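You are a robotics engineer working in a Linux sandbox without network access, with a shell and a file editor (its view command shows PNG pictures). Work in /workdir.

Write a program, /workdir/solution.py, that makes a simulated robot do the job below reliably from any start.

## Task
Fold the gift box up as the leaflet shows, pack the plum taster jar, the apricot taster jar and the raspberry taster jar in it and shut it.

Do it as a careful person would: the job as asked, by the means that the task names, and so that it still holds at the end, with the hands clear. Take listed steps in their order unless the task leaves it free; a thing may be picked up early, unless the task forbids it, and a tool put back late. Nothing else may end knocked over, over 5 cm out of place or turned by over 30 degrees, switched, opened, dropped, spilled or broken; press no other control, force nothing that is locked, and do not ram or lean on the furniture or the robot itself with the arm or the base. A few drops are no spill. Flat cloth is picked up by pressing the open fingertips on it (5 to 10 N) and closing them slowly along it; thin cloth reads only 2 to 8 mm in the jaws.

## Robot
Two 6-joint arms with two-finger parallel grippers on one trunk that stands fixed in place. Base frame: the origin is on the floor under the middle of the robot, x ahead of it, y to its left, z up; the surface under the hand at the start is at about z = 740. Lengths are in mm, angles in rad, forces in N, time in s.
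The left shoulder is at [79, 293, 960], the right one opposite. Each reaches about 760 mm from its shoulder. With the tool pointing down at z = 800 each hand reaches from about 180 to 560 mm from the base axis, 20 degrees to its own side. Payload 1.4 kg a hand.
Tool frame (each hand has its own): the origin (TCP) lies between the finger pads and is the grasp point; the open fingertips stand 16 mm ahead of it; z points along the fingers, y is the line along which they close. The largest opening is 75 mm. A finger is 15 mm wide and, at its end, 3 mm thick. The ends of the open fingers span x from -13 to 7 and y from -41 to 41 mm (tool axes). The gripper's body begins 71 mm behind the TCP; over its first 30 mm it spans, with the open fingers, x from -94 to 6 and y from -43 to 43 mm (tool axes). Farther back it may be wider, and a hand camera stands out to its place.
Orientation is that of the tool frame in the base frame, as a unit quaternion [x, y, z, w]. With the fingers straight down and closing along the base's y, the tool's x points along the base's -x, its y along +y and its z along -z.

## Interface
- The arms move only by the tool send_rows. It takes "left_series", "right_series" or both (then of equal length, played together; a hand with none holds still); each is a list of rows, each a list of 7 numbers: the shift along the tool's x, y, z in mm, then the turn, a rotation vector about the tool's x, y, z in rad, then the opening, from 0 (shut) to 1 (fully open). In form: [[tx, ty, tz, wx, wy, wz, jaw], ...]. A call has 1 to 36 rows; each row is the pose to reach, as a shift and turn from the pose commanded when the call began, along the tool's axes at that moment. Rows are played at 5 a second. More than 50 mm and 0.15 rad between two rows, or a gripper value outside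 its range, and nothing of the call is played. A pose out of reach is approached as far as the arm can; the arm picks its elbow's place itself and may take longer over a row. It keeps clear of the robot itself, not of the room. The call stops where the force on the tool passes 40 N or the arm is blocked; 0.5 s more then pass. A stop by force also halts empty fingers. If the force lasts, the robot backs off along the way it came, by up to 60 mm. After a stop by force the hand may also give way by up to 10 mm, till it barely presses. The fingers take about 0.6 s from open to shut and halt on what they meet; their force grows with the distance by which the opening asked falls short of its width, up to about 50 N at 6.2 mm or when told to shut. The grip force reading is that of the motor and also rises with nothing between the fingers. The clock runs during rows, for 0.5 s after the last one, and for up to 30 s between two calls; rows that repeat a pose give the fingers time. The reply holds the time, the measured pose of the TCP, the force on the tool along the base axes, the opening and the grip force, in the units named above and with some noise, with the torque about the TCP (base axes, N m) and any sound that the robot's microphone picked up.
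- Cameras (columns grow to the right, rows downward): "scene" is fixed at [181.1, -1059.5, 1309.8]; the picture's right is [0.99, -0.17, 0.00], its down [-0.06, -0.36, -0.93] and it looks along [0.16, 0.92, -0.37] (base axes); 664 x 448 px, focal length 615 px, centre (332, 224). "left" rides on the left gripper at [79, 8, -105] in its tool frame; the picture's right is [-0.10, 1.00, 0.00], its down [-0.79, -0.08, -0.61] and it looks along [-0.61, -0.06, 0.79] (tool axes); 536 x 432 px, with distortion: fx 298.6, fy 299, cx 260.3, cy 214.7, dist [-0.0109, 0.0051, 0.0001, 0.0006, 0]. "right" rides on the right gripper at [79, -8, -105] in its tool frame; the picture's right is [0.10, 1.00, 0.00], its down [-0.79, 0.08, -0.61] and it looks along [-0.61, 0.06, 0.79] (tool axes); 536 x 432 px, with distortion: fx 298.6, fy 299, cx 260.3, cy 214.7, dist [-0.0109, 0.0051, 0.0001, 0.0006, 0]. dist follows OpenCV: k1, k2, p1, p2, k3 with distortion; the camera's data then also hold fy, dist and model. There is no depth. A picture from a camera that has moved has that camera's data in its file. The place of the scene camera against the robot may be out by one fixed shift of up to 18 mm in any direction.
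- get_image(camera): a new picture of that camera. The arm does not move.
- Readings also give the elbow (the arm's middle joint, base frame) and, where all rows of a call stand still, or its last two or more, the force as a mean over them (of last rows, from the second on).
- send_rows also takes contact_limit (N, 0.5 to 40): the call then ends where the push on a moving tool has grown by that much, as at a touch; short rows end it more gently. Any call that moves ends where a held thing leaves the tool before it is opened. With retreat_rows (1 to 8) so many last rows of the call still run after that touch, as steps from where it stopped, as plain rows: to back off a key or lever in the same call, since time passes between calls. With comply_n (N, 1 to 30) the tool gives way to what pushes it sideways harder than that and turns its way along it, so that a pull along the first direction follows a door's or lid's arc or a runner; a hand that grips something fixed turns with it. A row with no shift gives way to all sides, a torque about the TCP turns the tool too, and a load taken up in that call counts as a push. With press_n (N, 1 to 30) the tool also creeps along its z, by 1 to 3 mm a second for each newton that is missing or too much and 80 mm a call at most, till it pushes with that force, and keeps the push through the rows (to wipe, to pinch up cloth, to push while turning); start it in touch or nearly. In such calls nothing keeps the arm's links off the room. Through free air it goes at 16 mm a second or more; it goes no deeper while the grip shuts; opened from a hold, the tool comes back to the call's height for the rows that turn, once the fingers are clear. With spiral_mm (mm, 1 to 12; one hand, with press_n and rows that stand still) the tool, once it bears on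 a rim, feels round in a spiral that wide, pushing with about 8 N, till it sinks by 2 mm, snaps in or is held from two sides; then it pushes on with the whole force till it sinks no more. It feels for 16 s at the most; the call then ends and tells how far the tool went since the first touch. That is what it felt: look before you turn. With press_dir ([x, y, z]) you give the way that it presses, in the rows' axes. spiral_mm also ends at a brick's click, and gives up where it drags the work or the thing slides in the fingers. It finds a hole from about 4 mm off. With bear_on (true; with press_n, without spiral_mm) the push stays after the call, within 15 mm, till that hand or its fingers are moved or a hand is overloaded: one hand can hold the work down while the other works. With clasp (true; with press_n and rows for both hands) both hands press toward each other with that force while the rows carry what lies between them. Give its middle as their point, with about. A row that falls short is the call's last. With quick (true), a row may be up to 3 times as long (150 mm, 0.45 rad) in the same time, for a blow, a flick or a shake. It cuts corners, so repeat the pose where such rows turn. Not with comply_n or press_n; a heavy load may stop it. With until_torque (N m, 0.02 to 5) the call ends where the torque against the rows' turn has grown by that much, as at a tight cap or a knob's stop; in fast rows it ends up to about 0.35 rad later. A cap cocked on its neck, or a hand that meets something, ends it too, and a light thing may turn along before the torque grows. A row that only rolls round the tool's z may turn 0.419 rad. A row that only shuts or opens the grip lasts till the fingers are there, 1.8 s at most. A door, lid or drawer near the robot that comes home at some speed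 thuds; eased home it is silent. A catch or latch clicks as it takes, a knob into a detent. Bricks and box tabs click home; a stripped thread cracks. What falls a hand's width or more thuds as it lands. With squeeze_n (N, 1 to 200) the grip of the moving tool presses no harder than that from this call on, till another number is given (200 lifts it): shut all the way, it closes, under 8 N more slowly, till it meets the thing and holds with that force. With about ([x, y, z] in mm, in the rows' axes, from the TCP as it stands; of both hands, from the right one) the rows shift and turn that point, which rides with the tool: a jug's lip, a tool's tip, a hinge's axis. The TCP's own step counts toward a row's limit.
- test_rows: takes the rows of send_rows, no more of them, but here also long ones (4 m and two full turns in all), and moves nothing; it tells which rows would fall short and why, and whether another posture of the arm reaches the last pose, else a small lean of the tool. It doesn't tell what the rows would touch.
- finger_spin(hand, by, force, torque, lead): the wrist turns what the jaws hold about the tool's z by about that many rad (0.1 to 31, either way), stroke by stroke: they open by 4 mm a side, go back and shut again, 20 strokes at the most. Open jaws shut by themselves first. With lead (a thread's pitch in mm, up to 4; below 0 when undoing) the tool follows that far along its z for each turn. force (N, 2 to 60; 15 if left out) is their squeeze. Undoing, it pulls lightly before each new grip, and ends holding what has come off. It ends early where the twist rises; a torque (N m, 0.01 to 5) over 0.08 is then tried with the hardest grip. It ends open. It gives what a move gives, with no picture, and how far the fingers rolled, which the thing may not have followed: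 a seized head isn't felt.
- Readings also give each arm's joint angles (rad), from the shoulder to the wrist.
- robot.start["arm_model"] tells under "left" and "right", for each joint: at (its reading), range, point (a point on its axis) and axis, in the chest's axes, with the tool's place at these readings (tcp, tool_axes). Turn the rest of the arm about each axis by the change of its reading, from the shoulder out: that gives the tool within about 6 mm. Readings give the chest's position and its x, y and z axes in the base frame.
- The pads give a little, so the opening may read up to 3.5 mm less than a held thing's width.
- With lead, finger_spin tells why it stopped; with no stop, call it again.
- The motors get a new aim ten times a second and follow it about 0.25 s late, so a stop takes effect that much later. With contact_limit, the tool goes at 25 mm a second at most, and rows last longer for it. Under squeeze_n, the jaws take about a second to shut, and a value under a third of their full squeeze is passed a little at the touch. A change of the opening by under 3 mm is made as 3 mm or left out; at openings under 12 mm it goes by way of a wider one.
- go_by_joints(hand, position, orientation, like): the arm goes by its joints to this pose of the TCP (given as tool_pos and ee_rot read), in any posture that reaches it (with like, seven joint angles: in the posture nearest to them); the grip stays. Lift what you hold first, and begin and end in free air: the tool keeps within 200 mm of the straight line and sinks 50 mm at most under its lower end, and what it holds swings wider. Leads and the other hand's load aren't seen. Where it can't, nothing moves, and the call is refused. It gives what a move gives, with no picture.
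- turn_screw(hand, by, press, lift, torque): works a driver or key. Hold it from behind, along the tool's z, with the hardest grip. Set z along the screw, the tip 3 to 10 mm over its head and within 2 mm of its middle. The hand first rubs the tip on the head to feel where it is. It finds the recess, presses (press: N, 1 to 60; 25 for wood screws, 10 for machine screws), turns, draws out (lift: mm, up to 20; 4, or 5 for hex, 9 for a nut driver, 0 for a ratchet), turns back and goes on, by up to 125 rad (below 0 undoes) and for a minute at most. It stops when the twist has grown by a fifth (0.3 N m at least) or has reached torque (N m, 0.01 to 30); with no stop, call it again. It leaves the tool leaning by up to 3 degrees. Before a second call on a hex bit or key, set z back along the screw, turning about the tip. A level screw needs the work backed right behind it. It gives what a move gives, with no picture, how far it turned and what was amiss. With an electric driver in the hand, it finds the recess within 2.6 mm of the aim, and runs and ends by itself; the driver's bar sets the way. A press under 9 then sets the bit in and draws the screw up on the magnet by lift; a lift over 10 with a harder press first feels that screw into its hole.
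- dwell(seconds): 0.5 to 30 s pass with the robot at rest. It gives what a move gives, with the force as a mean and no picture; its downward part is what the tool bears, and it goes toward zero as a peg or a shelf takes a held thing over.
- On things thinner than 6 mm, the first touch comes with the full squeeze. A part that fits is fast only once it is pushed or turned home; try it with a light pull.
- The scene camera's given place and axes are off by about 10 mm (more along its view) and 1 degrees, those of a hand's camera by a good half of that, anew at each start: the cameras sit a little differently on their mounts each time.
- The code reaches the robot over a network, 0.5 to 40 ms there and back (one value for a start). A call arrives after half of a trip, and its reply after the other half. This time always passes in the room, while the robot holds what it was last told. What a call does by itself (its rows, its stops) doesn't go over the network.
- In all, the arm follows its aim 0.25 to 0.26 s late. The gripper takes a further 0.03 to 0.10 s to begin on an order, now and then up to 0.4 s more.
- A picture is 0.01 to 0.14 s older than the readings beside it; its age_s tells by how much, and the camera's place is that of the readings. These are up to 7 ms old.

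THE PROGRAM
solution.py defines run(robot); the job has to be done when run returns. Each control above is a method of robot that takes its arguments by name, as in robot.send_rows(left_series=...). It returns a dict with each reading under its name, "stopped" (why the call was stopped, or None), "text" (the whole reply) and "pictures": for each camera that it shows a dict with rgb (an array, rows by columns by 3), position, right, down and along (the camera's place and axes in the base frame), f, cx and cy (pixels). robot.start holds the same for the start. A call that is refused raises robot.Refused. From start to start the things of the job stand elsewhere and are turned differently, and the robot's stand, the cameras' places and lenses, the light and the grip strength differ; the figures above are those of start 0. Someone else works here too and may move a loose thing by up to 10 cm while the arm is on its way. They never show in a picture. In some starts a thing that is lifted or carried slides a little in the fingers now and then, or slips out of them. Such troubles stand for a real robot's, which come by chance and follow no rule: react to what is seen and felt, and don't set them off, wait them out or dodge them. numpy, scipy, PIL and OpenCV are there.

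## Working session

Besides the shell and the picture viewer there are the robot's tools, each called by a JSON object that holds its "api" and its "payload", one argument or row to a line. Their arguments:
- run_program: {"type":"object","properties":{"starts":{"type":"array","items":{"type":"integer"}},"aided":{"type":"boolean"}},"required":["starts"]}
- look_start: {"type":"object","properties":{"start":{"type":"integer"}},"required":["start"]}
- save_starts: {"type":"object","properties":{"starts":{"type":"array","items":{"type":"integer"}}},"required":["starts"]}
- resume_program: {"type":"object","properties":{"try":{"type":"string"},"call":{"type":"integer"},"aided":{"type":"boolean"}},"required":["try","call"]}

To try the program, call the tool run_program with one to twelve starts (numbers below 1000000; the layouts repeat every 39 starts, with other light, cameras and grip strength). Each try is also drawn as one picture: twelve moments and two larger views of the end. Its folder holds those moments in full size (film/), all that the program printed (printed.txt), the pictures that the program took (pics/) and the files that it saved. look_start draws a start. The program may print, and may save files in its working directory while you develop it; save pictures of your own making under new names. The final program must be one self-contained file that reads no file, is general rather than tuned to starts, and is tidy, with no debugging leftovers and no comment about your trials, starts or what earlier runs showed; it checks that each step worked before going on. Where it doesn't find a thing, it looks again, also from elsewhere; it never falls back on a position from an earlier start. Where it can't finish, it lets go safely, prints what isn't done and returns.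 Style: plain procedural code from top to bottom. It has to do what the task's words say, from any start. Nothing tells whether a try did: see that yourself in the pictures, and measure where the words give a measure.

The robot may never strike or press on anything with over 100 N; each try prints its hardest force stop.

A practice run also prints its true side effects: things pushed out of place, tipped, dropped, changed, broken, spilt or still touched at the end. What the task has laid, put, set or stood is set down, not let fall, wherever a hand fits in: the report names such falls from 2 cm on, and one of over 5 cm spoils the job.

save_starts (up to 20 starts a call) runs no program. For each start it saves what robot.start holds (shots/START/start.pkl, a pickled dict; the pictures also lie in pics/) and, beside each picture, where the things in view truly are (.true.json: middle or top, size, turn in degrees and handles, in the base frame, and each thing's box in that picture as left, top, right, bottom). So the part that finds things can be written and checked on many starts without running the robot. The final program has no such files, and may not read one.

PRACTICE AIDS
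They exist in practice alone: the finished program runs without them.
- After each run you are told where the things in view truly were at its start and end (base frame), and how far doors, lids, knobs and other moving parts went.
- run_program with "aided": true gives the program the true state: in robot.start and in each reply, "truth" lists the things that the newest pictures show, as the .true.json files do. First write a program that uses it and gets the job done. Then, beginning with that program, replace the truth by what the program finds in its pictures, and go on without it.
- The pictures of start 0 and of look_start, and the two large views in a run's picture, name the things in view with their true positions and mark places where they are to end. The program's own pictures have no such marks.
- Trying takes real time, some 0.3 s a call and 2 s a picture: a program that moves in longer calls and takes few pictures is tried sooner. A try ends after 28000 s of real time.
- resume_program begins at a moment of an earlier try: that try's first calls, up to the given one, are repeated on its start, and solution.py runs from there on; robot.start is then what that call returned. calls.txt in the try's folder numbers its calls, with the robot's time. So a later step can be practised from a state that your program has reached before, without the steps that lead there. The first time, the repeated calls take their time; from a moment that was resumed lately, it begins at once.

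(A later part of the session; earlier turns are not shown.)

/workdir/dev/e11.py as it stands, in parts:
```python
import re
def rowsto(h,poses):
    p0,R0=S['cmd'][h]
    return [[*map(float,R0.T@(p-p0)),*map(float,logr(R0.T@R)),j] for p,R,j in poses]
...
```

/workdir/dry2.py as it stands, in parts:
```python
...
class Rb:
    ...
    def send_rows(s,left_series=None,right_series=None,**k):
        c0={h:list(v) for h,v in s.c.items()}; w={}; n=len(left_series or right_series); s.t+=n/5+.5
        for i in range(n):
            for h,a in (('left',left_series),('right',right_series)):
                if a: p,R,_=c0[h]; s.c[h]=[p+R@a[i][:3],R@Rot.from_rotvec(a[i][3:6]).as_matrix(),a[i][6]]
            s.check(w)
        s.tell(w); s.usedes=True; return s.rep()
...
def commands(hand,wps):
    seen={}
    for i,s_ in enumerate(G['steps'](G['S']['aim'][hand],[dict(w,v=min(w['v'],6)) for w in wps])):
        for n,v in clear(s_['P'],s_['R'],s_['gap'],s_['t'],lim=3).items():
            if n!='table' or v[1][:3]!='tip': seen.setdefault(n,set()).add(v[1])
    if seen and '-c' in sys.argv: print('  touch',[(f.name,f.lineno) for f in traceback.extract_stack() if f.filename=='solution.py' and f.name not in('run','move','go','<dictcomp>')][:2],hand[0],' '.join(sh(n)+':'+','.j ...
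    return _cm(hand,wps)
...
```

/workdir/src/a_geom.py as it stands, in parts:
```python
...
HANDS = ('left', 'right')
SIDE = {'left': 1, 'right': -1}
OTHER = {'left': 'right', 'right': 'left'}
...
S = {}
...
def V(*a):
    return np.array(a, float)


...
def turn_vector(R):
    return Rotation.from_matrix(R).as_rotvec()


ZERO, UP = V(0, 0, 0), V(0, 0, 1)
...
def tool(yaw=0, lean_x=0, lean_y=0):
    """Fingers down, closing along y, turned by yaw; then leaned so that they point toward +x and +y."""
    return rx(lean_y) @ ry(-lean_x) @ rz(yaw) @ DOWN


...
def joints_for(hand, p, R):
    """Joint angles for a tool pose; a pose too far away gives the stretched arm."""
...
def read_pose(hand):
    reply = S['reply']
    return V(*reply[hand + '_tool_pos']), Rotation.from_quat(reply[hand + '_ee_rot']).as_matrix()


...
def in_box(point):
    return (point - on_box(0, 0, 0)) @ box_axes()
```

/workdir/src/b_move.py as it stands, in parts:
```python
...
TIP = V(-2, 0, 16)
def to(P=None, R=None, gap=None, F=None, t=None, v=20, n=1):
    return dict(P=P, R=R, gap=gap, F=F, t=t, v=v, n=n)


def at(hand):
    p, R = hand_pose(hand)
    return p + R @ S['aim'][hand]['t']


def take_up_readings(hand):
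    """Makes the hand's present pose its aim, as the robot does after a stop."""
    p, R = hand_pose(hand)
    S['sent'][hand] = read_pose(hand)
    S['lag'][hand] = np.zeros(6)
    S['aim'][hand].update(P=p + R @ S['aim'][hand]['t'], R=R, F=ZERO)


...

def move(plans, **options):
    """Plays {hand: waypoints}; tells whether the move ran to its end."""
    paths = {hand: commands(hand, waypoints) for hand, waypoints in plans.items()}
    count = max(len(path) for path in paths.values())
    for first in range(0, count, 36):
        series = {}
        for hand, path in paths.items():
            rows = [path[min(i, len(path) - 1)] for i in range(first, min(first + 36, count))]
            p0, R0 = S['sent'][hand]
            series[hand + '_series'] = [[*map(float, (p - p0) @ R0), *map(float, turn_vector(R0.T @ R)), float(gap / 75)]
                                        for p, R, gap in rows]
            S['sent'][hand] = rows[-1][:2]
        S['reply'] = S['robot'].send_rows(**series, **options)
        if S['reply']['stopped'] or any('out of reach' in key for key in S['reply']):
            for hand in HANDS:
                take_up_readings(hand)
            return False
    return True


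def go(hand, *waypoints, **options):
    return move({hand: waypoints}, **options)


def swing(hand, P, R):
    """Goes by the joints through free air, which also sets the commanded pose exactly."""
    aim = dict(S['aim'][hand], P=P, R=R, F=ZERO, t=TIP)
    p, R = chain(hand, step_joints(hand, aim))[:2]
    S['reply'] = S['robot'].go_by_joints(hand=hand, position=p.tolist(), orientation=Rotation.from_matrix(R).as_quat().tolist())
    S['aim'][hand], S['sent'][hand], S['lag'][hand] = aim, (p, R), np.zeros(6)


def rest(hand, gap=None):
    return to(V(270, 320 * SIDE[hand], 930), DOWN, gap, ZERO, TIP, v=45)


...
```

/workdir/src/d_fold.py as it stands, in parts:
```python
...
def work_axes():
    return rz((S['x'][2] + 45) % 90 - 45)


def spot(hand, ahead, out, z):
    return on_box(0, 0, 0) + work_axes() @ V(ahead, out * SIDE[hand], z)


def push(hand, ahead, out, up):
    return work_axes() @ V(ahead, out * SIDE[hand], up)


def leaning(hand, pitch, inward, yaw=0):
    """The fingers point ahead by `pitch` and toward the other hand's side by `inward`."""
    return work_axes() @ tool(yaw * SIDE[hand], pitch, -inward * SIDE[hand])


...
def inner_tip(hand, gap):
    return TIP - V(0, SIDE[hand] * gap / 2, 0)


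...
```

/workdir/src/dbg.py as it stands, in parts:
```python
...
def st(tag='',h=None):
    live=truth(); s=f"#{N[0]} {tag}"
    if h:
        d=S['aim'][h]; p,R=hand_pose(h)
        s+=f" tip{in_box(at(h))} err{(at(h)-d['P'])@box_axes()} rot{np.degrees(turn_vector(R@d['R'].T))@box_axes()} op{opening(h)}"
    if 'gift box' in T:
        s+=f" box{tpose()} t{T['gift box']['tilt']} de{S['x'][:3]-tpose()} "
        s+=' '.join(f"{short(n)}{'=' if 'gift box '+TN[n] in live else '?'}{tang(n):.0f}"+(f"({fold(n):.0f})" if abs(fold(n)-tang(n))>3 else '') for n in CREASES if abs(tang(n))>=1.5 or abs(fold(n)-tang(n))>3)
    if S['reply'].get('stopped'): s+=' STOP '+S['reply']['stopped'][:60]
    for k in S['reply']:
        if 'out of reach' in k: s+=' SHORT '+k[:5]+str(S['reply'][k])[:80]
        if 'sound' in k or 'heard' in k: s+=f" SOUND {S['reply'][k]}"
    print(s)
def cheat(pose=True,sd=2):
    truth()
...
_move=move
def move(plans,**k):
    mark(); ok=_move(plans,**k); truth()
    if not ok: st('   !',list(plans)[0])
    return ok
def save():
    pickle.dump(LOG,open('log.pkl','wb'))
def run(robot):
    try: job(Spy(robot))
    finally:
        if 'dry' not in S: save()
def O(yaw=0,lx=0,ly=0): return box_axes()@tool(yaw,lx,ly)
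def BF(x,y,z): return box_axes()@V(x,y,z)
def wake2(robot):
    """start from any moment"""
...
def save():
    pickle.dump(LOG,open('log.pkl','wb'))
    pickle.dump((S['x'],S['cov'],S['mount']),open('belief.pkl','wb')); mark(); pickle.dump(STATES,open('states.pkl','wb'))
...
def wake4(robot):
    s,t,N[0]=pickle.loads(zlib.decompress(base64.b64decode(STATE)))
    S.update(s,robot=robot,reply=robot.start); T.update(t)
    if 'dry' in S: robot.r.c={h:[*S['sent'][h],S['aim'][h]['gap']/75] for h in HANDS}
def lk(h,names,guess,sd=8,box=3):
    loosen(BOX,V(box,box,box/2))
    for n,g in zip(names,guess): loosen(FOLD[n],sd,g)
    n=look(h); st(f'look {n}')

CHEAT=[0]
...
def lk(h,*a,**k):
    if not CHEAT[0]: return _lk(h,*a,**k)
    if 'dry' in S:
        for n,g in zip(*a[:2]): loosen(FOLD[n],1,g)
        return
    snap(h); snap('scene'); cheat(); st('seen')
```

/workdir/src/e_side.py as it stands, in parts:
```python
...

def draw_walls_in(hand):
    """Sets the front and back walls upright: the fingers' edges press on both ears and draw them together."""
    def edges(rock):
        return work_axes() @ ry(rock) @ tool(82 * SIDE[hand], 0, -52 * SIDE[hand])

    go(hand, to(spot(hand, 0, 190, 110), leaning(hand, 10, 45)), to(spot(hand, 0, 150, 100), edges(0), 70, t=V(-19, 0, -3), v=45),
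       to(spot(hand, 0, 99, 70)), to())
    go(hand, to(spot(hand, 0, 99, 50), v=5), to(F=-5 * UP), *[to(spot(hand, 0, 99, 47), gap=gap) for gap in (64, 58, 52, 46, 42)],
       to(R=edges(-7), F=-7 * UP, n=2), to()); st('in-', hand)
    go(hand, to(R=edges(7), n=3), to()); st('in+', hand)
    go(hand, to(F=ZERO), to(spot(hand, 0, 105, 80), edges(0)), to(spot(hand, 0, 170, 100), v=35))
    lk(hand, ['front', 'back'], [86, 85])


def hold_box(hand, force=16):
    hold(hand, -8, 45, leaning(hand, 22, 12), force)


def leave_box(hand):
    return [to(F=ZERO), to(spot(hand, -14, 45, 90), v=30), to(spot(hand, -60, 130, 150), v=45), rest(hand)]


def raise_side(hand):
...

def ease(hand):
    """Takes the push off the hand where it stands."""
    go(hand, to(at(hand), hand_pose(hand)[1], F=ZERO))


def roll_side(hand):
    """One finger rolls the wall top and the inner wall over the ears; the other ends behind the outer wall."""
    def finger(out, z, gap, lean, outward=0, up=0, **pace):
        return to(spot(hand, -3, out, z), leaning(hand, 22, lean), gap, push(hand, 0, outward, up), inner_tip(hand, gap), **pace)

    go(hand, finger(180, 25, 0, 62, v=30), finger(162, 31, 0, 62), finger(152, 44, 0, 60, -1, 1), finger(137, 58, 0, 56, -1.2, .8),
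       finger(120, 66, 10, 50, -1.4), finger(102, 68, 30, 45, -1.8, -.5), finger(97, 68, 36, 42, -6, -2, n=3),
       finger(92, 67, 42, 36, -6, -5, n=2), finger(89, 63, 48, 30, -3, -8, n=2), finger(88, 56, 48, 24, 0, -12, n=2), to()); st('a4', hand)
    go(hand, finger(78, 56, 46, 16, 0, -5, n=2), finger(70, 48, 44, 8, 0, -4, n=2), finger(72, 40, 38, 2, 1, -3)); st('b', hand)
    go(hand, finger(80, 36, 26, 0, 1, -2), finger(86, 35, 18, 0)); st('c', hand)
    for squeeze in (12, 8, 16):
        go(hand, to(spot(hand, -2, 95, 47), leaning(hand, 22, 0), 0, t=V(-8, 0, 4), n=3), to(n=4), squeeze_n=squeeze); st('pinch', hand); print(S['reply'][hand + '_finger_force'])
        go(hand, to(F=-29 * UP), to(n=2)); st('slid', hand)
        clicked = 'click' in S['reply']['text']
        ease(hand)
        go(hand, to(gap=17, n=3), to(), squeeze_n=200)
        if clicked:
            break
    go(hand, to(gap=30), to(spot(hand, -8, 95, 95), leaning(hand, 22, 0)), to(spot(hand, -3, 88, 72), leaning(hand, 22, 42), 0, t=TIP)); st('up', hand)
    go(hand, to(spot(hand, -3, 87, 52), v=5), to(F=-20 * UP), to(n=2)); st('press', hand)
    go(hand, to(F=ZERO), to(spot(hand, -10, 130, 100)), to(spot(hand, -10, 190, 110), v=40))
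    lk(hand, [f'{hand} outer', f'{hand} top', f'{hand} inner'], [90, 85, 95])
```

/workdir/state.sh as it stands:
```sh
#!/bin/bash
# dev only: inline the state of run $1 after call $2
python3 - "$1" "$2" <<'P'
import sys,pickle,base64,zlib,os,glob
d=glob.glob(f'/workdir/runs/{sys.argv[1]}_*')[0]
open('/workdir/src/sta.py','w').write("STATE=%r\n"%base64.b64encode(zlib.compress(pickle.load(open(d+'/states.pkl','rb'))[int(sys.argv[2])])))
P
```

{"api": "resume_program", "payload": {
  "try": "045_start10",
  "call": 121,
  "aided": true
}}

```text
start 10: the program ran to its end; ended at 388 s after 61 calls; force stops 2, the hardest at 42 N; side effects: none; picture: runs/048_start10/film.png
truly, at the start (base frame, mm): gift box middle [369.0, -13.0, 741.0], turned -93.0 degrees; plum taster jar middle [291.0, 211.0, 758.0], turned 40.0 degrees; gift box inside top [373.0, -13.0, 743.0], turned -93.0 degrees; apricot taster jar middle [475.0, 266.0, 758.0], turned 54.0 degrees; raspberry taster jar middle [398.0, -356.0, 758.0], turned 122.0 degrees; gift box right wall top middle [360.0, -169.0, 741.0], turned to 0.0 degrees (shut 90.0, open 0.0); gift box right inner wall middle [358.0, -199.0, 741.0], turned to 0.0 degrees (shut 90.0, open 0.0); gift box left inner wall middle [381.0, 174.0, 741.0], turned to 0.0 degrees (shut 90.0, open 0.0); gift box right outer wall middle [362.0, -138.0, 741.0], turned to -0.0 degrees (shut 90.0, open 0.0); gift box left wall top middle [379.0, 144.0, 741.0], turned to 0.0 degrees (shut 90.0, open 0.0); gift box left outer wall middle [377.0, 113.0, 741.0], turned to -0.0 degrees (shut 90.0, open 0.0); gift box right front ear middle [282.0, -126.0, 741.0], turned to -0.0 degrees (shut 90.0, open 0.0); gift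 box left front ear middle [297.0, 111.0, 741.0], turned to -0.0 degrees (shut 90.0, open 0.0); gift box right back ear middle [442.0, -136.0, 741.0], turned to 0.0 degrees (shut 90.0, open 0.0); gift box left back ear middle [457.0, 101.0, 741.0], turned to 0.0 degrees (shut 90.0, open 0.0); gift box right lid wing middle [525.0, -129.0, 741.0], turned to 0.0 degrees (shut 90.0, open 0.0)
truly, at the end (base frame, mm): gift box middle [430.0, -35.0, 741.0], turned -95.0 degrees; plum taster jar middle [340.0, 496.0, 758.0], turned 40.0 degrees; gift box inside top [434.0, -35.0, 743.0], turned -95.0 degrees; apricot taster jar middle [341.0, 400.0, 758.0], turned 54.0 degrees; raspberry taster jar middle [404.0, -360.0, 758.0], turned 109.0 degrees; gift box right inner wall middle [420.0, -160.0, 804.0], turned to 82.3 degrees (shut 90.0, open 0.0); gift box right wall top middle [419.0, -175.0, 781.0], turned to 6.8 degrees (shut 90.0, open 0.0); gift box right front ear middle [391.0, -128.0, 768.0], turned to 85.7 degrees (shut 90.0, open 0.0); gift box right lid wing middle [482.0, -146.0, 850.0], turned to 0.1 degrees (shut 90.0, open 0.0); gift box right outer wall middle [420.0, -153.0, 760.0], turned to 42.3 degrees (shut 90.0, open 0.0); gift box left front ear middle [407.0, 63.0, 768.0], turned to 89.4 degrees (shut 90.0, open 0.0); gift box left wall top middle [438.0, 60.0, 796.0], turned to 93.4 degrees (shut 90.0, open 0.0); gift box left outer wall middle [438.0, 64.0, 769.0], turned to 89.5 degrees (shut 90.0, open 0.0); gift box left lid wing middle [500.0, 67.0, 850.0], turned to 0.3 degrees (shut 90.0, open 0.0); gift box front wall middle [375.0, -30.0, 769.0], turned to 88.0 degrees (shut 90.0, open 0.0); gift box left inner wall middle [438.0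, 56.0, 769.0], turned to 85.9 degrees (shut 90.0, open 0.0)
truly, parts that move: gift box right wall top turns from 90 (shut) to 0 (open) degrees: 0 at the start, -19.3 to 85.3 on the way, 6.8 at the end; gift box right inner wall turns from 90 (shut) to 0 (open) degrees: 0 at the start, 0 to 148.9 on the way, 82.3 at the end; gift box left inner wall turns from 90 (shut) to 0 (open) degrees: 0 at the start, 0 to 109 on the way, 85.9 at the end; gift box right outer wall turns from 90 (shut) to 0 (open) degrees: -0 at the start, -0 to 90.4 on the way, 42.3 at the end; gift box left wall top turns from 90 (shut) to 0 (open) degrees: 0 at the start, 0 to 94.6 on the way, 93.4 at the end; gift box left outer wall turns from 90 (shut) to 0 (open) degrees: -0 at the start, -0 to 91.4 on the way, 89.5 at the end; gift box right front ear turns from 90 (shut) to 0 (open) degrees: -0 at the start, -10.3 to 166.4 on the way, 85.7 at the end; gift box left front ear turns from 90 (shut) to 0 (open) degrees: -0 at the start, -10.3 to 164.4 on the way, 89.4 at the end
38. -43. -94.] t0 de[-4.  2.  0.] front=83 back=83 tuck?17 lfe=89(85) lbe=89(85) lo=89(78) lt=78(1) li=91(16) rfe=86 rbe=82 ro=43(40) rt?9 ri=93 STOP stopped in row 10 (left hand): the force on the tool passed 
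#164 slid tip[-90.7  -1.   39.4] err[0. 0. 0.] rot[0. 0. 0.] op15.3 box[438. -43. -94.] t0 de[-4.  2.  0.] front=83 back=83 tuck?17 lfe=89(85) lbe=89(85) lo=89(78) lt=78(1) li=91(16) rfe=86 rbe=82 ro=43(40) rt?9 ri=93 STOP stopped in row 10 (left hand): the force on the tool passed 
#166    ! tip[-90.5  -1.   39.9] err[0. 0. 0.] rot[0. 0. 0.] op9.7 box[438. -45. -93.] t0 de[-4.  4. -1.] front=83 back=83 tuck?17 lfe=90(85) lbe=90(85) lo=90(78) lt=69(1) li=109(16) rfe=86 rbe=82 ro=43(40) rt?9 ri=93 STOP stopped in row 2 (left hand): the held thing left the tool; 
#167 pinch tip[-95.2  -4.   43.8] err[-0.2 -2.  -3.2] rot[-0.5 -0.  -0. ] op9.9 box[435. -40. -94.] t1 de[-1. -1.  0.] front=83 back=83 tuck?17 lfe=90(85) lbe=90(85) lo=90(78) lt=70(1) li=109(16) rfe=86 rbe=82 ro=43(40) rt?9 ri=92
5.0
#168 slid tip[-102.1  -18.7   31.1] err[ -7.1 -16.7 -15.9] rot[-3.7  1.2  0.1] op8.7 box[428. -36. -94.] t0 de[ 6. -5.  0.] front=83 back=83 tuck?17 lfe=90(85) lbe=90(85) lo=90(78) lt=72(1) li=109(16) rfe=86 rbe=82 ro=42 rt?9 ri=92
#171 pinch tip[-97.4  -7.7  42.4] err[-2.4 -5.7 -4.6] rot[-1.3  0.6 -0.1] op9.0 box[429. -38. -94.] t0 de[ 5. -3.  0.] front=83 back=83 tuck?17 lfe=90(85) lbe=90(85) lo=90(78) lt=73(1) li=107(16) rfe=86 rbe=82 ro=43(40) rt?9 ri=93
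18.3
#172 slid tip[-100.5  -16.7   31.1] err[ -5.5 -14.7 -15.9] rot[-3.5  1.1 -0.3] op9.2 box[429. -38. -94.] t0 de[ 5. -3.  0.] front=87(82) back=86(82) tuck?17 lfe=90(85) lbe=90(85) lo=90(78) lt=81(1) li=100(16) rfe=86 rbe=82 ro=43(40) rt?9 ri=93 SOUND click, click
#175 up tip[-89.2  -5.   70.3] err[-1.2 -2.  -1.7] rot[-0.2  0.2 -0. ] op0.0 box[430. -37. -95.] t0 de[ 4. -4.  1.] front=88(82) back?87(82) tuck?17 lfe=90(85) lbe=89(85) lo=90(78) lt=80(1) li=99(16) rfe=86 rbe=82 ro=43(40) rt?9 ri=93
#176 press tip[-89.2 -11.2  43.9] err[-2.2 -8.2 -8.1] rot[-2.   0.7  0.4] op0.0 box[430. -37. -95.] t0 de[ 4. -4.  1.] front=88(82) back=87(82) tuck?17 lfe=90(85) lbe=90(85) lo=90(78) lt=95(1) li=86(16) rfe=86 rbe=82 ro=43(40) rt?9 ri=92
#179 seen box[430. -35. -95.] t0 de[0. 0. 0.] front=88 back=87 lid=-2 tuck?17 lfe?90 lbe?90 lo?90 lt=93 li?86 rfe=86 rbe=82 ro=42 rt=9 ri=92
#182 seen box[430. -35. -95.] t0 de[0. 0. 0.] front=88 back?87 lid?-2 tuck?17 lfe=89 lbe?90 lo=90 lt=93 li=86 rfe=86 rbe?82 ro=42 rt=7 ri=82
```

```bash
cd /workdir; cat runs/048*/printed.txt | sed 's/ de\[[^]]*\]//; s/tuck?17//; s/([0-9-]*)//g; s/rot\[[^]]*\]//' | head -20
```

```text
#123 in- tip[98.7  1.6 50.7] err[-0.3  1.6  3.7]  op41.5 box[427. -28. -90.] t0 front=92 back=74  lfe=85 lbe=85 li?14 rfe=90 rbe=82 ri?16
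#124 in+ tip[99.6 -3.9 48.6] err[ 0.6 -3.9  1.6]  op41.5 box[427. -28. -90.] t0 front=84 back=82  lfe=85 lbe=85 li?14 rfe=90 rbe=84 ri=16
#127 seen box[427. -28. -90.] t0 front=84 back=81  lfe=85 lbe=85 li?14 rfe=86 rbe=82 ri=16
#128 under tip[198.9   2.    2.9] err[2.9 2.  1.4]  op41.8 box[427. -28. -90.] t0 front=84 back=81  lfe=85 lbe=85 li?14 rfe=86 rbe=82 ri=16
#129 97 tip[97.5 -1.7 93.5] err[-2.3 -1.7  0. ]  op41.8 box[427. -28. -90.] t0 front=84 back=81  lfe=85 lbe=85 li?14 rfe=87 rbe=86 ro=74 rt=8 ri=30
#132 seen box[427. -28. -90.] t0 front=84 back=81  lfe=85 lbe=85 li=14 rfe?87 rbe?86 ro?74 ri=18
#133 a4 tip[86.7 -9.4 53.6] err[-1.3 -6.4 -2.4]  op48.6 box[427. -28. -90.] t0 front=84 back=81  lfe=85 lbe=85 li?14 rfe=89 rbe?86 ro=87 rt=80 ri=34
#134 b tip[70.6 -5.9 39.9] err[-1.4 -2.9 -0.1]  op37.7 box[427. -28. -90.] t0 front=84 back=82  lfe=85 lbe=85 li?14 rfe=89 rbe?86 ro=88 rt=84 ri=51
#135 c tip[82.5 -4.9 38. ] err[-3.5 -1.9  3. ]  op16.2 box[427. -28. -90.] t0 front=84 back=83  lfe=85 lbe=85 li?14 rfe=89 rbe?86 ro=89 rt=85 ri=77
#136 pinch tip[91.9 -3.8 51.1] err[-3.1 -1.8  4.1]  op14.6 box[427. -28. -90.] t0 front=84 back=83  lfe=85 lbe=85 li?14 rfe=89 rbe?86 ro=89 rt=84 ri=81
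8.0
#137 slid tip[ 90.4 -15.3  31.9] err[ -4.6 -13.3 -15.1]  op16.0 box[427. -28. -90.] t0 front=84 back=83  lfe=85 lbe=85 li?14 rfe=89 rbe?86 ro=89 rt=85 ri=81
#139    ! tip[89.5 -5.2 44.1] err[0. 0. 0.]  op14.5 box[427. -28. -90.] t0 front=84 back=83  lfe=85 lbe=85 li?14 rfe=89 rbe?86 ro=89 rt=80 ri=88 SHORT rightrow 1 (row 1: the arm can't take that pose from this posture; short by 0.0 mm an
#140 pinch tip[89.6 -6.3 43.7] err[-5.4 -4.3 -3.3]  op15.0 box[427. -28. -90.] t0 front=84 back=83  lfe=85 lbe=85 li?14 rfe=89 rbe?86 ro=89 rt=80 ri=88
8.3
#141 slid tip[ 88.  -25.   10.4] err[ -7.  -23.  -36.6]  op17.2 box[427. -28. -90.] t0 front=84 back=83  lfe=85 lbe=85 li?14 rfe=89 rbe?86 ro=89 rt=74 ri=98
#143    ! tip[ 92.6 -15.9  18.7] err[0. 0. 0.]  op9.2 box[427. -28. -90.] t0 front=84 back=83  lfe=85 lbe=85 li?14 rfe=90 rbe?86 ro=90 rt=70 ri=110 SHORT rightrow 1 (row 1: the arm can't take that pose from this posture; short by 0.0 mm an
#144 pinch tip[ 93.  -20.7  19.2] err[ -2.  -18.7 -27.8]  op9.4 box[426. -29. -91.] t0 front=84 back=83  lfe=85 lbe=85 li?14 rfe=90 rbe?86 ro=90 rt=70 ri=110
10.6
#145 slid tip[ 90.6 -32.1   5.5] err[ -4.4 -30.1 -41.5]  op8.8 box[426. -29. -91.] t0 front=84 back=83  lfe=85 lbe=85 li?14 rfe=90 rbe?86 ro=90 rt=74 ri=106
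```

```bash
cd /workdir; cat runs/048*/printed.txt | sed 's/ de\[[^]]*\]//; s/tuck?17//; s/([0-9-]*)//g; s/rot\[[^]]*\]//; s/[lr][fb]e[=?][0-9]* //g' | sed -n '21,34p' | cut -c1-260; grep -n -i "can't take\|short by" runs/048*/calls.txt | head -3 | cut -c1-400
```

```text
#148 up tip[ 91.1 -36.2  45.1] err[  3.1 -33.2 -26.9]  op18.2 box[426. -29. -92.] t0 front=82 back=83  li?14 ro=87 rt=35 ri=106
#149    ! tip[ 87.6 -31.9  49.3] err[0. 0. 0.]  op13.9 box[431. -26. -92.] t1 front=82 back=83  li?14 ro=90 rt=-19 ri=149 STOP stopped in row 8 (right hand): the force on the tool passed 
#149 press tip[ 87.6 -31.9  49.3] err[0. 0. 0.]  op13.9 box[431. -26. -92.] t1 front=82 back=83  li?14 ro=90 rt=-19 ri=149 STOP stopped in row 8 (right hand): the force on the tool passed 
#150    ! tip[174.9 -12.9  99.5] err[0. 0. 0.]  op0.0 box[434. -41. -94.] t0 front=82 back=82  li?14 ro=51 rt=-4 ri=82 STOP stopped in row 7 (right hand): the held thing left the tool;
#152 seen box[434. -41. -94.] t0 front=82 back=82  li?14 ro=51 rt=-4 ri=82 STOP stopped in row 7 (right hand): the held thing left the tool;
#155 under tip[-199.6    0.1    1.6] err[-3.6  0.1  0.1]  op40.0 box[434. -41. -94.] t0 front=82 back=82  li=14 ro=40 rt=9 ri=94
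#156 97 tip[-97.4  -0.4  94.2] err[ 2.4 -0.4  0.7]  op40.0 box[434. -41. -94.] t0 front=82 back=82  lo=78 lt=8 li=26 ro=40 rt=9 ri=94
#159 seen box[434. -41. -94.] t0 front=82 back=82  lo?78 li=16 ro=40 rt=9 ri=94
#160 a4 tip[-87.6  -7.1  52.9] err[ 0.4 -4.1 -3.1]  op48.6 box[434. -41. -94.] t0 front=82 back=82  lo=91 lt=80 li=33 ro=40 rt?9 ri=94
#161 b tip[-71.2  -3.9  40.7] err[ 0.8 -0.9  0.7]  op37.7 box[434. -41. -94.] t0 front=83 back=83  lo=88 lt=84 li=46 ro=40 rt?9 ri=94
#162 c tip[-84.8  -2.9  39.1] err[1.2 0.1 4.1]  op18.2 box[434. -41. -94.] t0 front=83 back=83  lo=89 lt=86 li=70 ro=40 rt?9 ri=94
#163 pinch tip[-94.8  -2.1  51.8] err[ 0.2 -0.1  4.8]  op14.6 box[434. -41. -94.] t0 front=83 back=83  lo=89 lt=85 li=80 ro=40 rt?9 ri=94
9.0
#164    ! tip[-90.7  -1.   39.4] err[0. 0. 0.]  op15.3 box[438. -43. -94.] t0 front=83 back=83  lo=89 lt=78 li=91 ro=43 rt?9 ri=93 STOP stopped in row 10 (left hand): the force on the tool passed 
```

```bash
cd /workdir; cat > src/x9.py <<'E'
def job(robot):
    wake4(robot); CHEAT[0]=1; h='right'
    print(joints_for(h,*S['sent'][h]), read_pose(h)[0], S['sent'][h][0])
    go(h, to(gap=17, n=3), to(), squeeze_n=200); print(S['reply']['text'][:900]); print({k:v for k,v in S['reply'].items() if 'reach' in k})
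E
./state.sh 048 138; ./mk2 d_fold e_side dbg sta x9; sed -n '136,141p' runs/048*/calls.txt | cut -c1-300
```

```text
136 300.1 s send_rows
137 302.6 s send_rows
138 304.8 s send_rows
139 306.1 s send_rows
140 308.1 s send_rows
141 310.6 s send_rows
```

{"api": "resume_program", "payload": {
  "try": "048_start10",
  "call": 138,
  "aided": true
}}

```text
start 10: the program ran to its end; ended at 306 s after 1 calls; force stops 0; side effects: gift box is still touched; gift box right side is still touched; gift box right inner is still touched; picture: runs/049_start10/film.png
truly, at the start (base frame, mm): gift box middle [369.0, -13.0, 741.0], turned -93.0 degrees; plum taster jar middle [291.0, 211.0, 758.0], turned 40.0 degrees; gift box inside top [373.0, -13.0, 743.0], turned -93.0 degrees; apricot taster jar middle [475.0, 266.0, 758.0], turned 54.0 degrees; raspberry taster jar middle [398.0, -356.0, 758.0], turned 122.0 degrees; gift box right wall top middle [360.0, -169.0, 741.0], turned to 0.0 degrees (shut 90.0, open 0.0); gift box right inner wall middle [358.0, -199.0, 741.0], turned to 0.0 degrees (shut 90.0, open 0.0); gift box left inner wall middle [381.0, 174.0, 741.0], turned to 0.0 degrees (shut 90.0, open 0.0); gift box right outer wall middle [362.0, -138.0, 741.0], turned to -0.0 degrees (shut 90.0, open 0.0); gift box left wall top middle [379.0, 144.0, 741.0], turned to 0.0 degrees (shut 90.0, open 0.0); gift box left outer wall middle [377.0, 113.0, 741.0], turned to -0.0 degrees (shut 90.0, open 0.0); gift box right front ear middle [282.0, -126.0, 741.0], turned to -0.0 degrees (shut 90.0, open 0.0); gift box left front ear middle [297.0, 111.0, 741.0], turned to -0.0 degrees (shut 90.0, open 0.0); gift box right back ear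 middle [442.0, -136.0, 741.0], turned to 0.0 degrees (shut 90.0, open 0.0); gift box left back ear middle [457.0, 101.0, 741.0], turned to 0.0 degrees (shut 90.0, open 0.0); gift box right lid wing middle [525.0, -129.0, 741.0], turned to 0.0 degrees (shut 90.0, open 0.0)
truly, at the end (base frame, mm): gift box middle [427.0, -28.0, 741.0], turned -90.0 degrees; apricot taster jar middle [341.0, 400.0, 758.0], turned 54.0 degrees; raspberry taster jar middle [404.0, -360.0, 758.0], turned 109.0 degrees; gift box right wall top middle [427.0, -123.0, 797.0], turned to 79.8 degrees (shut 90.0, open 0.0); gift box right inner wall middle [427.0, -114.0, 771.0], turned to 87.5 degrees (shut 90.0, open 0.0); gift box right outer wall middle [427.0, -126.0, 769.0], turned to 89.4 degrees (shut 90.0, open 0.0); gift box right front ear middle [394.0, -123.0, 770.0], turned to 89.4 degrees (shut 90.0, open 0.0); gift box right back ear middle [461.0, -123.0, 770.0], turned to 89.4 degrees (shut 90.0, open 0.0); gift box left front ear middle [394.0, 69.0, 770.0], turned to 84.9 degrees (shut 90.0, open 0.0); gift box front wall middle [370.0, -28.0, 769.0], turned to 83.9 degrees (shut 90.0, open 0.0); gift box left back ear middle [461.0, 69.0, 770.0], turned to 85.4 degrees (shut 90.0, open 0.0); gift box left outer wall middle [428.0, 98.0, 741.0], turned to 0.0 degrees (shut 90.0, open 0.0); gift box back wall middle [485.0, -28.0, 769.0], turned to 83.2 degrees (shut 90.0, open 0.0); gift box right lid wing middle [494.0, -135.0, 849.0], turned to 0.1 degrees (shut 90.0, open 0.0); gift box left wall top middle [428.0, 129.0, 742.0], turned to 0.9 degrees (shut 90.0, open 0.0); gift box lid middle [494.0, -28.0, 848.0], turned to 0.1 degrees (shut 90.0, open 0.0)
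truly, parts that move: gift box right wall top turns from 90 (shut) to 0 (open) degrees: 0 at the start, 0 to 85.3 on the way, 79.8 at the end; gift box right inner wall turns from 90 (shut) to 0 (open) degrees: 0 at the start, 0 to 87.5 on the way, 87.5 at the end; gift box left inner wall turns from 90 (shut) to 0 (open) degrees: 0 at the start, 0 to 13.6 on the way, 13.6 at the end; gift box right outer wall turns from 90 (shut) to 0 (open) degrees: -0 at the start, -0 to 89.4 on the way, 89.4 at the end; gift box left wall top turns from 90 (shut) to 0 (open) degrees: 0 at the start, 0 to 0.9 on the way, 0.9 at the end; gift box left outer wall turns from 90 (shut) to 0 (open) degrees: -0 at the start, -0 to -0 on the way, 0 at the end; gift box right front ear turns from 90 (shut) to 0 (open) degrees: -0 at the start, -0 to 89.7 on the way, 89.4 at the end; gift box left front ear turns from 90 (shut) to 0 (open) degrees: -0 at the start, -0 to 85 on the way, 84.9 at the end
[ 0.5  0.5  2.   0.2 -0.1 -0.5] [ 410.6 -106.7  793.5] [ 397.7 -109.9  776.6]
#139    ! tip[89.3 -5.  44.3] err[0. 0. 0.] rot[0. 0. 0.] op14.5 box[427. -28. -90.] t0 de[0. 0. 0.] front=84 back=83 tuck?17 lfe=85 lbe=85 li?14 rfe=89 rbe=89(86) ro=89(74) rt=80(1) ri=88(18) SHORT rightrow 1 (row 1: the arm can't take that pose from this posture; short by 0.0 mm an
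time: 306.1
left_tool_pos: [405.2, 17.8, 758.2]
left_ee_rot: [-0.002, 0.976, -0.115, 0.185]
left_wrist_force: [-1.0, 0.4, 21.0]
left_mean force: [-0.71, 1.21, 21.52]
left_moment: [0.03, -0.02, 0.03]
left_opening: 0.0
left_finger_force: 41.5
left_joint angles: [0.641, 0.698, 0.0, 1.857, 0.15, 1.607, 0.637]
left_elbow: [212.0, 187.1, 1161.8]
right_tool_pos: [411.2, -106.6, 795.0]
right_ee_rot: [0.019, 0.975, 0.049, 0.214]
right_wrist_force: [-0.7, -1.8, 2.0]
right_mean force: [0.0, -1.14, 1.96]
right_moment: [0.49, -0.06, 0.06]
right_opening: 14.5
right_finger_force: 48.7
right_joint angles: [0.501, 0.485, 0.0, 2.028, 0.202, 1.696, 0.513]
right_elbow: [185.0, -231.1, 1194.0]
right hand out of reach, approached as far as the arm can: row 1 (row 1: the arm can't take that pose from this posture; short by 0.0 mm and 0.052 rad)
right joints allow a turn about the tool's z of: [1.571, -2.618]
c
{'right hand out of reach, approached as far as the arm can': "row 1 (row 1: the arm can't take that pose from this posture; short by 0.0 mm and 0.052 rad)"}
```

```bash
cd /workdir
python3 - <<'E'
s=open('/workdir/src/b_move.py').read()
a=s.index('def move('); b=s.index('def go(')
s=s[:a]+'''def move(plans, **options):
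    """Plays {hand: waypoints}; tells whether the move ran to its end."""
    paths = {hand: commands(hand, waypoints) for hand, waypoints in plans.items()}
    count, first = max(len(path) for path in paths.values()), 0
    while first < count:
        series, last = {}, min(first + 36, count)
        for hand, path in paths.items():
            p0, R0 = S['sent'][hand]
            series[hand + '_series'] = [[*map(float, (p - p0) @ R0), *map(float, turn_vector(R0.T @ R)), float(gap / 75)]
                                        for p, R, gap in (path[min(i, len(path) - 1)] for i in range(first, last))]
        S['reply'] = S['robot'].send_rows(**series, **options)
        short = ' '.join(text for key, text in S['reply'].items() if 'out of reach' in key)
        first = first + int(re.search(r'row (\\d+)', short)[1]) if short else last
        for hand, path in paths.items():
            S['sent'][hand] = path[min(first, len(path)) - 1][:2]
        if S['reply']['stopped'] or short and 'short by 0.0 mm' not in short:
            for hand in HANDS if S['reply']['stopped'] else paths:
                take_up_readings(hand)
            return False
    return True


'''+s[b:]
s=s.replace('''def swing(''','''def open_jaws(hand, gap):
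    S['aim'][hand]['gap'] = gap
    return go(hand, to(n=3), squeeze_n=200)


def swing(''')
open('/workdir/src/b_move.py','w').write(s)
s=open('/workdir/src/a_geom.py').read()
open('/workdir/src/a_geom.py','w').write('import re\n\n'+s)
s=open('/workdir/src/e_side.py').read()
a=s.index('def draw_walls_in'); b=s.index('def hold_box')
s=s[:a]+'''def draw_walls_in(hand):
    """Sets the front and back walls upright: the fingers' edges press on both ears and draw them together."""
    R = work_axes() @ tool(84 * SIDE[hand], 0, -52 * SIDE[hand])
    go(hand, to(spot(hand, 0, 190, 110), leaning(hand, 10, 45)), to(spot(hand, 0, 150, 100), R, 70, t=V(-19, 0, -3), v=45))
    for wide in (72, 62):
        go(hand, to(spot(hand, 0, 99, 70), gap=wide, n=2), to(), to(spot(hand, 0, 99, 50), v=5), to(F=-7 * UP),
           to(spot(hand, 0, 99, 45), gap=30, n=7), to()); st('in', hand)
        go(hand, to(F=ZERO), to(spot(hand, 0, 99, 70)))
    go(hand, to(spot(hand, 0, 170, 100), v=35))
    lk(hand, ['front', 'back'], [86, 85])


'''+s[b:s.index('def ease')]+'''def roll_side(hand):
    """One finger rolls the wall top and the inner wall over the ears; the other ends behind the outer wall."""
    def finger(out, z, gap, lean, outward=0, up=0, **pace):
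        return to(spot(hand, -2, out, z), leaning(hand, 22, lean), gap, push(hand, 0, outward, up), inner_tip(hand, gap), **pace)

    go(hand, finger(180, 25, 0, 62, v=30), finger(162, 31, 0, 62), finger(152, 44, 0, 60, -1, 1), finger(137, 58, 0, 56, -1.2, .8),
       finger(120, 66, 10, 50, -1.4), finger(102, 68, 30, 45, -1.8, -.5), finger(97, 68, 36, 42, -6, -2, n=3),
       finger(92, 67, 42, 36, -6, -5, n=2), finger(89, 63, 48, 30, -3, -8, n=2), finger(88, 55, 48, 26, -1, -16, n=2), to()); st('a4', hand)
    go(hand, finger(78, 56, 46, 16, 0, -5, n=2), finger(68, 48, 46, 8, 0, -4, n=2), finger(67, 37, 44, 2, .5, -3)); st('b', hand)
    go(hand, finger(74, 28, 34, 0, 1, -2), finger(82, 25, 22, 0)); st('c', hand)
    for squeeze in (18, 14, 21):
        go(hand, to(spot(hand, -2, 95, 39), gap=0, t=V(-8, 0, 4), n=3), to(n=4), squeeze_n=squeeze); st('pinch', hand); print(S['reply'][hand + '_finger_force'])
        go(hand, to(F=-20 * UP), to(spot(hand, 4, 95, 36), F=-28 * UP, n=3), to(n=2)); st('slid', hand)
        clicked = 'click' in S['reply']['text']
        go(hand, to(spot(hand, -2, 95, in_box(at(hand))[2] + 5), F=ZERO))
        open_jaws(hand, 18); st('open', hand)
        if clicked:
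            break
        go(hand, to(spot(hand, -2, 95, 39)))
    go(hand, to(gap=30), to(spot(hand, -8, 95, 95)), to(spot(hand, -3, 88, 72), leaning(hand, 22, 42), 0, t=TIP))
    go(hand, to(spot(hand, -3, 87, 53), v=5), to(F=-18 * UP), to(n=2)); st('press', hand)
    go(hand, to(F=ZERO), to(spot(hand, -10, 130, 100)), to(spot(hand, -10, 190, 110), v=40))
    lk(hand, [f'{hand} outer', f'{hand} top', f'{hand} inner'], [90, 90, 90])
'''
open('/workdir/src/e_side.py','w').write(s)
E
cat > src/x9.py <<'E'
def job(robot):
    wake4(robot); CHEAT[0]=1
    draw_walls_in('right')
    for h in ('right','left'):
        o=OTHER[h]
        if h=='left':
            move({h:leave_box(h),o:[rest(o)]}); hold_box(o)
        raise_side(h); roll_side(h)
    move({o:leave_box(o),h:[rest(h)]}); lk('left',[],[])
E
cat > pr.sh <<'E'
#!/bin/bash
cat /workdir/runs/$1_*/printed.txt | sed 's/ de\[[^]]*\]//; s/tuck?17//; s/([0-9-]*)//g; s/rot\[[^]]*\]//; s/[lr][fb]e[=?][0-9]* //g; s/  */ /g' | cut -c1-230 | sed -n "${2:-1,200}p"
E
chmod +x pr.sh
python3 - <<'E'
s=open('/workdir/src/dbg.py').read()
s=s.replace("    print(s)\n","    print(s)\n",1)
s=s.replace("""        if 'dry' not in S: save()
""","""        if 'dry' not in S: save()
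        if QUIET[0] and 'dry' not in S: print(' '*3200)
QUIET=[1]
""",1)
open('/workdir/src/dbg.py','w').write(s)
E
./state.sh 045 121; ./mk2 d_fold e_side dbg sta x9; python3 dry2.py 10 427 -28 -92 | grep '!!'
```

```text
(no output)
```

{"api": "resume_program", "payload": {
  "try": "045_start10",
  "call": 121,
  "aided": true
}}

```text
start 10: the program ran to its end; ended at 403 s after 69 calls; force stops 0; side effects: none; picture: runs/050_start10/film.png
truly, at the start (base frame, mm): gift box middle [369.0, -13.0, 741.0], turned -93.0 degrees; plum taster jar middle [291.0, 211.0, 758.0], turned 40.0 degrees; gift box inside top [373.0, -13.0, 743.0], turned -93.0 degrees; apricot taster jar middle [475.0, 266.0, 758.0], turned 54.0 degrees; raspberry taster jar middle [398.0, -356.0, 758.0], turned 122.0 degrees; gift box right wall top middle [360.0, -169.0, 741.0], turned to 0.0 degrees (shut 90.0, open 0.0); gift box right inner wall middle [358.0, -199.0, 741.0], turned to 0.0 degrees (shut 90.0, open 0.0); gift box left inner wall middle [381.0, 174.0, 741.0], turned to 0.0 degrees (shut 90.0, open 0.0); gift box right outer wall middle [362.0, -138.0, 741.0], turned to -0.0 degrees (shut 90.0, open 0.0); gift box left wall top middle [379.0, 144.0, 741.0], turned to 0.0 degrees (shut 90.0, open 0.0); gift box left outer wall middle [377.0, 113.0, 741.0], turned to -0.0 degrees (shut 90.0, open 0.0); gift box right front ear middle [282.0, -126.0, 741.0], turned to -0.0 degrees (shut 90.0, open 0.0); gift box left front ear middle [297.0, 111.0, 741.0], turned to -0.0 degrees (shut 90.0, open 0.0); gift box right back ear middle [442.0, -136.0, 741.0], turned to 0.0 degrees (shut 90.0, open 0.0); gift box left back ear middle [457.0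, 101.0, 741.0], turned to 0.0 degrees (shut 90.0, open 0.0); gift box right lid wing middle [525.0, -129.0, 741.0], turned to 0.0 degrees (shut 90.0, open 0.0)
truly, at the end (base frame, mm): gift box middle [428.0, -27.0, 741.0], turned -90.0 degrees; plum taster jar middle [340.0, 496.0, 758.0], turned 40.0 degrees; gift box inside top [432.0, -27.0, 743.0], turned -90.0 degrees; apricot taster jar middle [341.0, 400.0, 758.0], turned 54.0 degrees; raspberry taster jar middle [404.0, -360.0, 758.0], turned 109.0 degrees; gift box right wall top middle [429.0, -165.0, 784.0], turned to 32.6 degrees (shut 90.0, open 0.0); gift box right inner wall middle [429.0, -142.0, 801.0], turned to 71.4 degrees (shut 90.0, open 0.0); gift box right front ear middle [396.0, -124.0, 770.0], turned to 86.0 degrees (shut 90.0, open 0.0); gift box right outer wall middle [429.0, -145.0, 761.0], turned to 45.1 degrees (shut 90.0, open 0.0); gift box left wall top middle [427.0, 106.0, 787.0], turned to 42.8 degrees (shut 90.0, open 0.0); gift box right lid wing middle [493.0, -134.0, 849.0], turned to 0.1 degrees (shut 90.0, open 0.0); gift box left inner wall middle [427.0, 81.0, 800.0], turned to 65.9 degrees (shut 90.0, open 0.0); gift box left front ear middle [395.0, 70.0, 770.0], turned to 85.0 degrees (shut 90.0, open 0.0); gift box left outer wall middle [427.0, 89.0, 763.0], turned to 50.3 degrees (shut 90.0, open 0.0); gift box left lid wing middle [492.0, 80.0, 849.0], turned to 0.3 degrees (shut 90.0, open 0.0); gift box left back ear middle [461.0, 70.0, 770.0], turned to 85.5 degrees (shut 90.0, open 0.0)
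truly, parts that move: gift box right wall top turns from 90 (shut) to 0 (open) degrees: 0 at the start, 0 to 65.1 on the way, 32.6 at the end; gift box right inner wall turns from 90 (shut) to 0 (open) degrees: 0 at the start, 0 to 122.6 on the way, 71.4 at the end; gift box left inner wall turns from 90 (shut) to 0 (open) degrees: 0 at the start, 0 to 111.2 on the way, 65.9 at the end; gift box right outer wall turns from 90 (shut) to 0 (open) degrees: -0 at the start, -0 to 91.6 on the way, 45.1 at the end; gift box left wall top turns from 90 (shut) to 0 (open) degrees: 0 at the start, 0 to 84.1 on the way, 42.8 at the end; gift box left outer wall turns from 90 (shut) to 0 (open) degrees: -0 at the start, -0 to 90.4 on the way, 50.3 at the end; gift box right front ear turns from 90 (shut) to 0 (open) degrees: -0 at the start, -0 to 112.4 on the way, 86 at the end; gift box left front ear turns from 90 (shut) to 0 (open) degrees: -0 at the start, -0 to 97.8 on the way, 85 at the end
```

```bash
cd /workdir; ./pr.sh 050
```

```text
#123 in tip[98.6 -7.6 48.5] err[-0.4 -7.6 3.5] op29.8 box[428. -27. -90.] t0 front=92 back=74 li?14 ri?16
#125 in tip[ 99.4 -10.7 48.6] err[ 0.4 -10.7 3.6] op29.9 box[429. -27. -89.] t0 front=92 back=74 li?14 ri=16
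#129 seen box[429. -27. -89.] t0 front=87 back=74 li?14 ri=16
#130 under tip[197.4 0.6 2. ] err[1.4 0.6 0.5] op38.9 box[429. -27. -89.] t0 front=87 back=74 li?14 ri=16
#131 97 tip[96.9 -1.8 93.5] err[-2.9 -1.8 0. ] op38.9 box[429. -27. -89.] t0 front=87 back=74 li?14 ro=75 rt=8 ri=30
#134 seen box[429. -27. -89.] t0 front=87 back=74 li=14 ro?75 ri=18
#135 a4 tip[ 84.2 -11.1 54. ] err[-3.8 -9.1 -1. ] op49.1 box[429. -27. -89.] t0 front=86 back=75 li?14 ro=91 rt=65 ri=36
#136 b tip[63.2 -0.4 47.4] err[-3.8 1.6 10.4] op43.0 box[429. -27. -89.] t0 front=86 back=75 li?14 ro=92 rt=56 ri=64
#137 c tip[75.5 1.6 38.3] err[-6.5 3.6 13.3] op23.1 box[429. -27. -89.] t0 front=85 back=75 li?14 ro=91 rt=50 ri=96
#138 pinch tip[89.6 2.6 51.7] err[-5.4 4.6 12.7] op19.4 box[429. -27. -89.] t0 front=85 back=76 li?14 ro=89 rt=44 ri=109
14.5
#139 slid tip[89.3 -7.9 27.8] err[ -5.7 -11.9 -8.2] op17.7 box[429. -27. -89.] t0 front=85 back=77 li?14 ro=90 rt=49 ri=115
#141 open tip[88.3 1.2 37.6] err[-6.7 3.2 4.8] op18.5 box[429. -27. -89.] t0 front=85 back=78 li?14 ro=90 rt=51 ri=113
#143 pinch tip[91.9 -0.3 38.4] err[-3.1 1.7 -0.6] op10.5 box[428. -27. -90.] t0 front=85 back=80 li?14 ro=90 rt=53 ri=123
11.7
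#144 slid tip[ 93. -15.3 11.3] err[ -2. -19.3 -24.7] op9.9 box[428. -28. -90.] t0 front=85 back=80 li?14 ro=90 rt=58 ri=121
#146 open tip[94.5 -7.5 18. ] err[-0.5 -5.5 1.7] op17.9 box[428. -28. -90.] t0 front=85 back=81 li?14 ro=90 rt=58 ri=119
#148 pinch tip[94.1 -4.2 36.1] err[-0.9 -2.2 -2.9] op8.3 box[428. -28. -90.] t0 front=85 back=81 li?14 ro=90 rt=58 ri=122
34.0
#149 slid tip[ 93.9 -14.7 22.4] err[ -1.1 -18.7 -13.6] op8.3 box[428. -28. -90.] t0 front=85 back=81 li?14 ro=90 rt=60 ri=120
#151 open tip[90.8 -1.6 31.7] err[-4.2 0.4 4.3] op18.5 box[428. -28. -90.] t0 front=85 back=81 li?14 ro=90 rt=54 ri=114
#154 press tip[ 84.2 -10.7 52.6] err[-2.8 -7.7 -0.4] op0.0 box[428. -28. -90.] t0 front=85 back=81 li?14 ro=56 rt=35 ri=84
#157 seen box[428. -28. -90.] t0 front=85 back=82 li?14 ro=49 rt=33 ri=72
#160 under tip[-201.5 0.5 1.7] err[-5.5 0.5 0.2] op40.1 box[428. -28. -90.] t0 front=85 back=82 li=14 ro=46 rt=33 ri=72
#161 97 tip[-98.3 -1.5 93.9] err[ 1.5 -1.5 0.4] op40.1 box[428. -28. -90.] t0 front=85 back=82 lo=78 lt=8 li=26 ro=46 rt=33 ri=72
#164 seen box[428. -28. -90.] t0 front=85 back=82 lo?78 li=16 ro=46 rt=33 ri=72
#165 a4 tip[-88.2 -13.6 35.1] err[ -0.2 -11.6 -19.9] op49.0 box[428. -28. -90.] t0 front=84 back=82 lo=88 lt=84 li=72 ro=46 rt=33 ri=72
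#166 b tip[-70.2 -10.8 29.7] err[-3.2 -8.8 -7.3] op43.2 box[428. -28. -90.] t0 front=84 back=83 lo=88 lt=80 li=64 ro=46 rt=33 ri=72
#167 c tip[-80.3 -4.2 25.2] err[ 1.7 -2.2 0.2] op22.3 box[428. -28. -90.] t0 front=84 back=83 lo=89 lt=83 li=77 ro=46 rt=33 ri=72
#168 pinch tip[-94.2 -2.9 39.6] err[ 0.8 -0.9 0.6] op14.5 box[428. -28. -90.] t0 front=84 back=83 lo=90 lt=73 li=97 ro=46 rt=33 ri=72
13.9
#169 slid tip[-100.2 -17.2 11.3] err[ -5.2 -21.2 -24.7] op9.2 box[428. -27. -90.] t0 front=84 back=83 lo=90 lt=70 li=110 ro=45 rt=33 ri=72
#171 open tip[-99.2 -11.2 17. ] err[-4.2 -9.2 0.7] op18.0 box[428. -27. -90.] t0 front=84 back=83 lo=90 lt=70 li=109 ro=45 rt=33 ri=72
#173 pinch tip[-95.7 -3.8 37.1] err[-0.7 -1.8 -1.9] op8.7 box[428. -27. -90.] t0 front=84 back=83 lo=90 lt=70 li=110 ro=45 rt=33 ri=72
32.9
#174 slid tip[-101.3 -11.5 25.1] err[ -6.3 -15.5 -10.9] op8.7 box[428. -27. -90.] t0 front=84 back=83 lo=90 lt=70 li=110 ro=45 rt=33 ri=72
#176 open tip[-95. -3.5 36.5] err[-0. -1.5 6.4] op17.7 box[428. -27. -90.] t0 front=84 back=83 lo=89 lt=69 li=102 ro=45 rt=33 ri=72
#178 pinch tip[-95.5 -2.7 37.8] err[-0.5 -0.7 -1.2] op8.7 box[428. -27. -90.] t0 front=84 back=83 lo=90 lt=69 li=111 ro=45 rt=33 ri=72
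33.3
#179 slid tip[-101.1 -10.2 25.6] err[ -6.1 -14.2 -10.4] op8.7 box[428. -27. -90.] t0 front=84 back=83 lo=90 lt=69 li=111 ro=45 rt=33 ri=72
#181 open tip[-95.4 -2.2 36.8] err[-0.4 -0.2 6.2] op17.7 box[428. -27. -90.] t0 front=84 back=83 lo=89 lt=68 li=103 ro=45 rt=33 ri=72
#184 press tip[-82.5 -8.6 51.6] err[ 4.5 -5.6 -1.4] op0.0 box[428. -27. -90.] t0 front=84 back?83 lo=62 lt=40 li=79 ro=45 rt=33 ri=72
#187 seen box[428. -27. -90.] t0 front=85 back=84 lo=50 lt=43 li=66 ro=45 rt=33 ri=71
#190 seen box[428. -27. -90.] t0 front?85 back?84 lo=50 lt=43 li=66 ro=45 rt=33 ri=71
 
```

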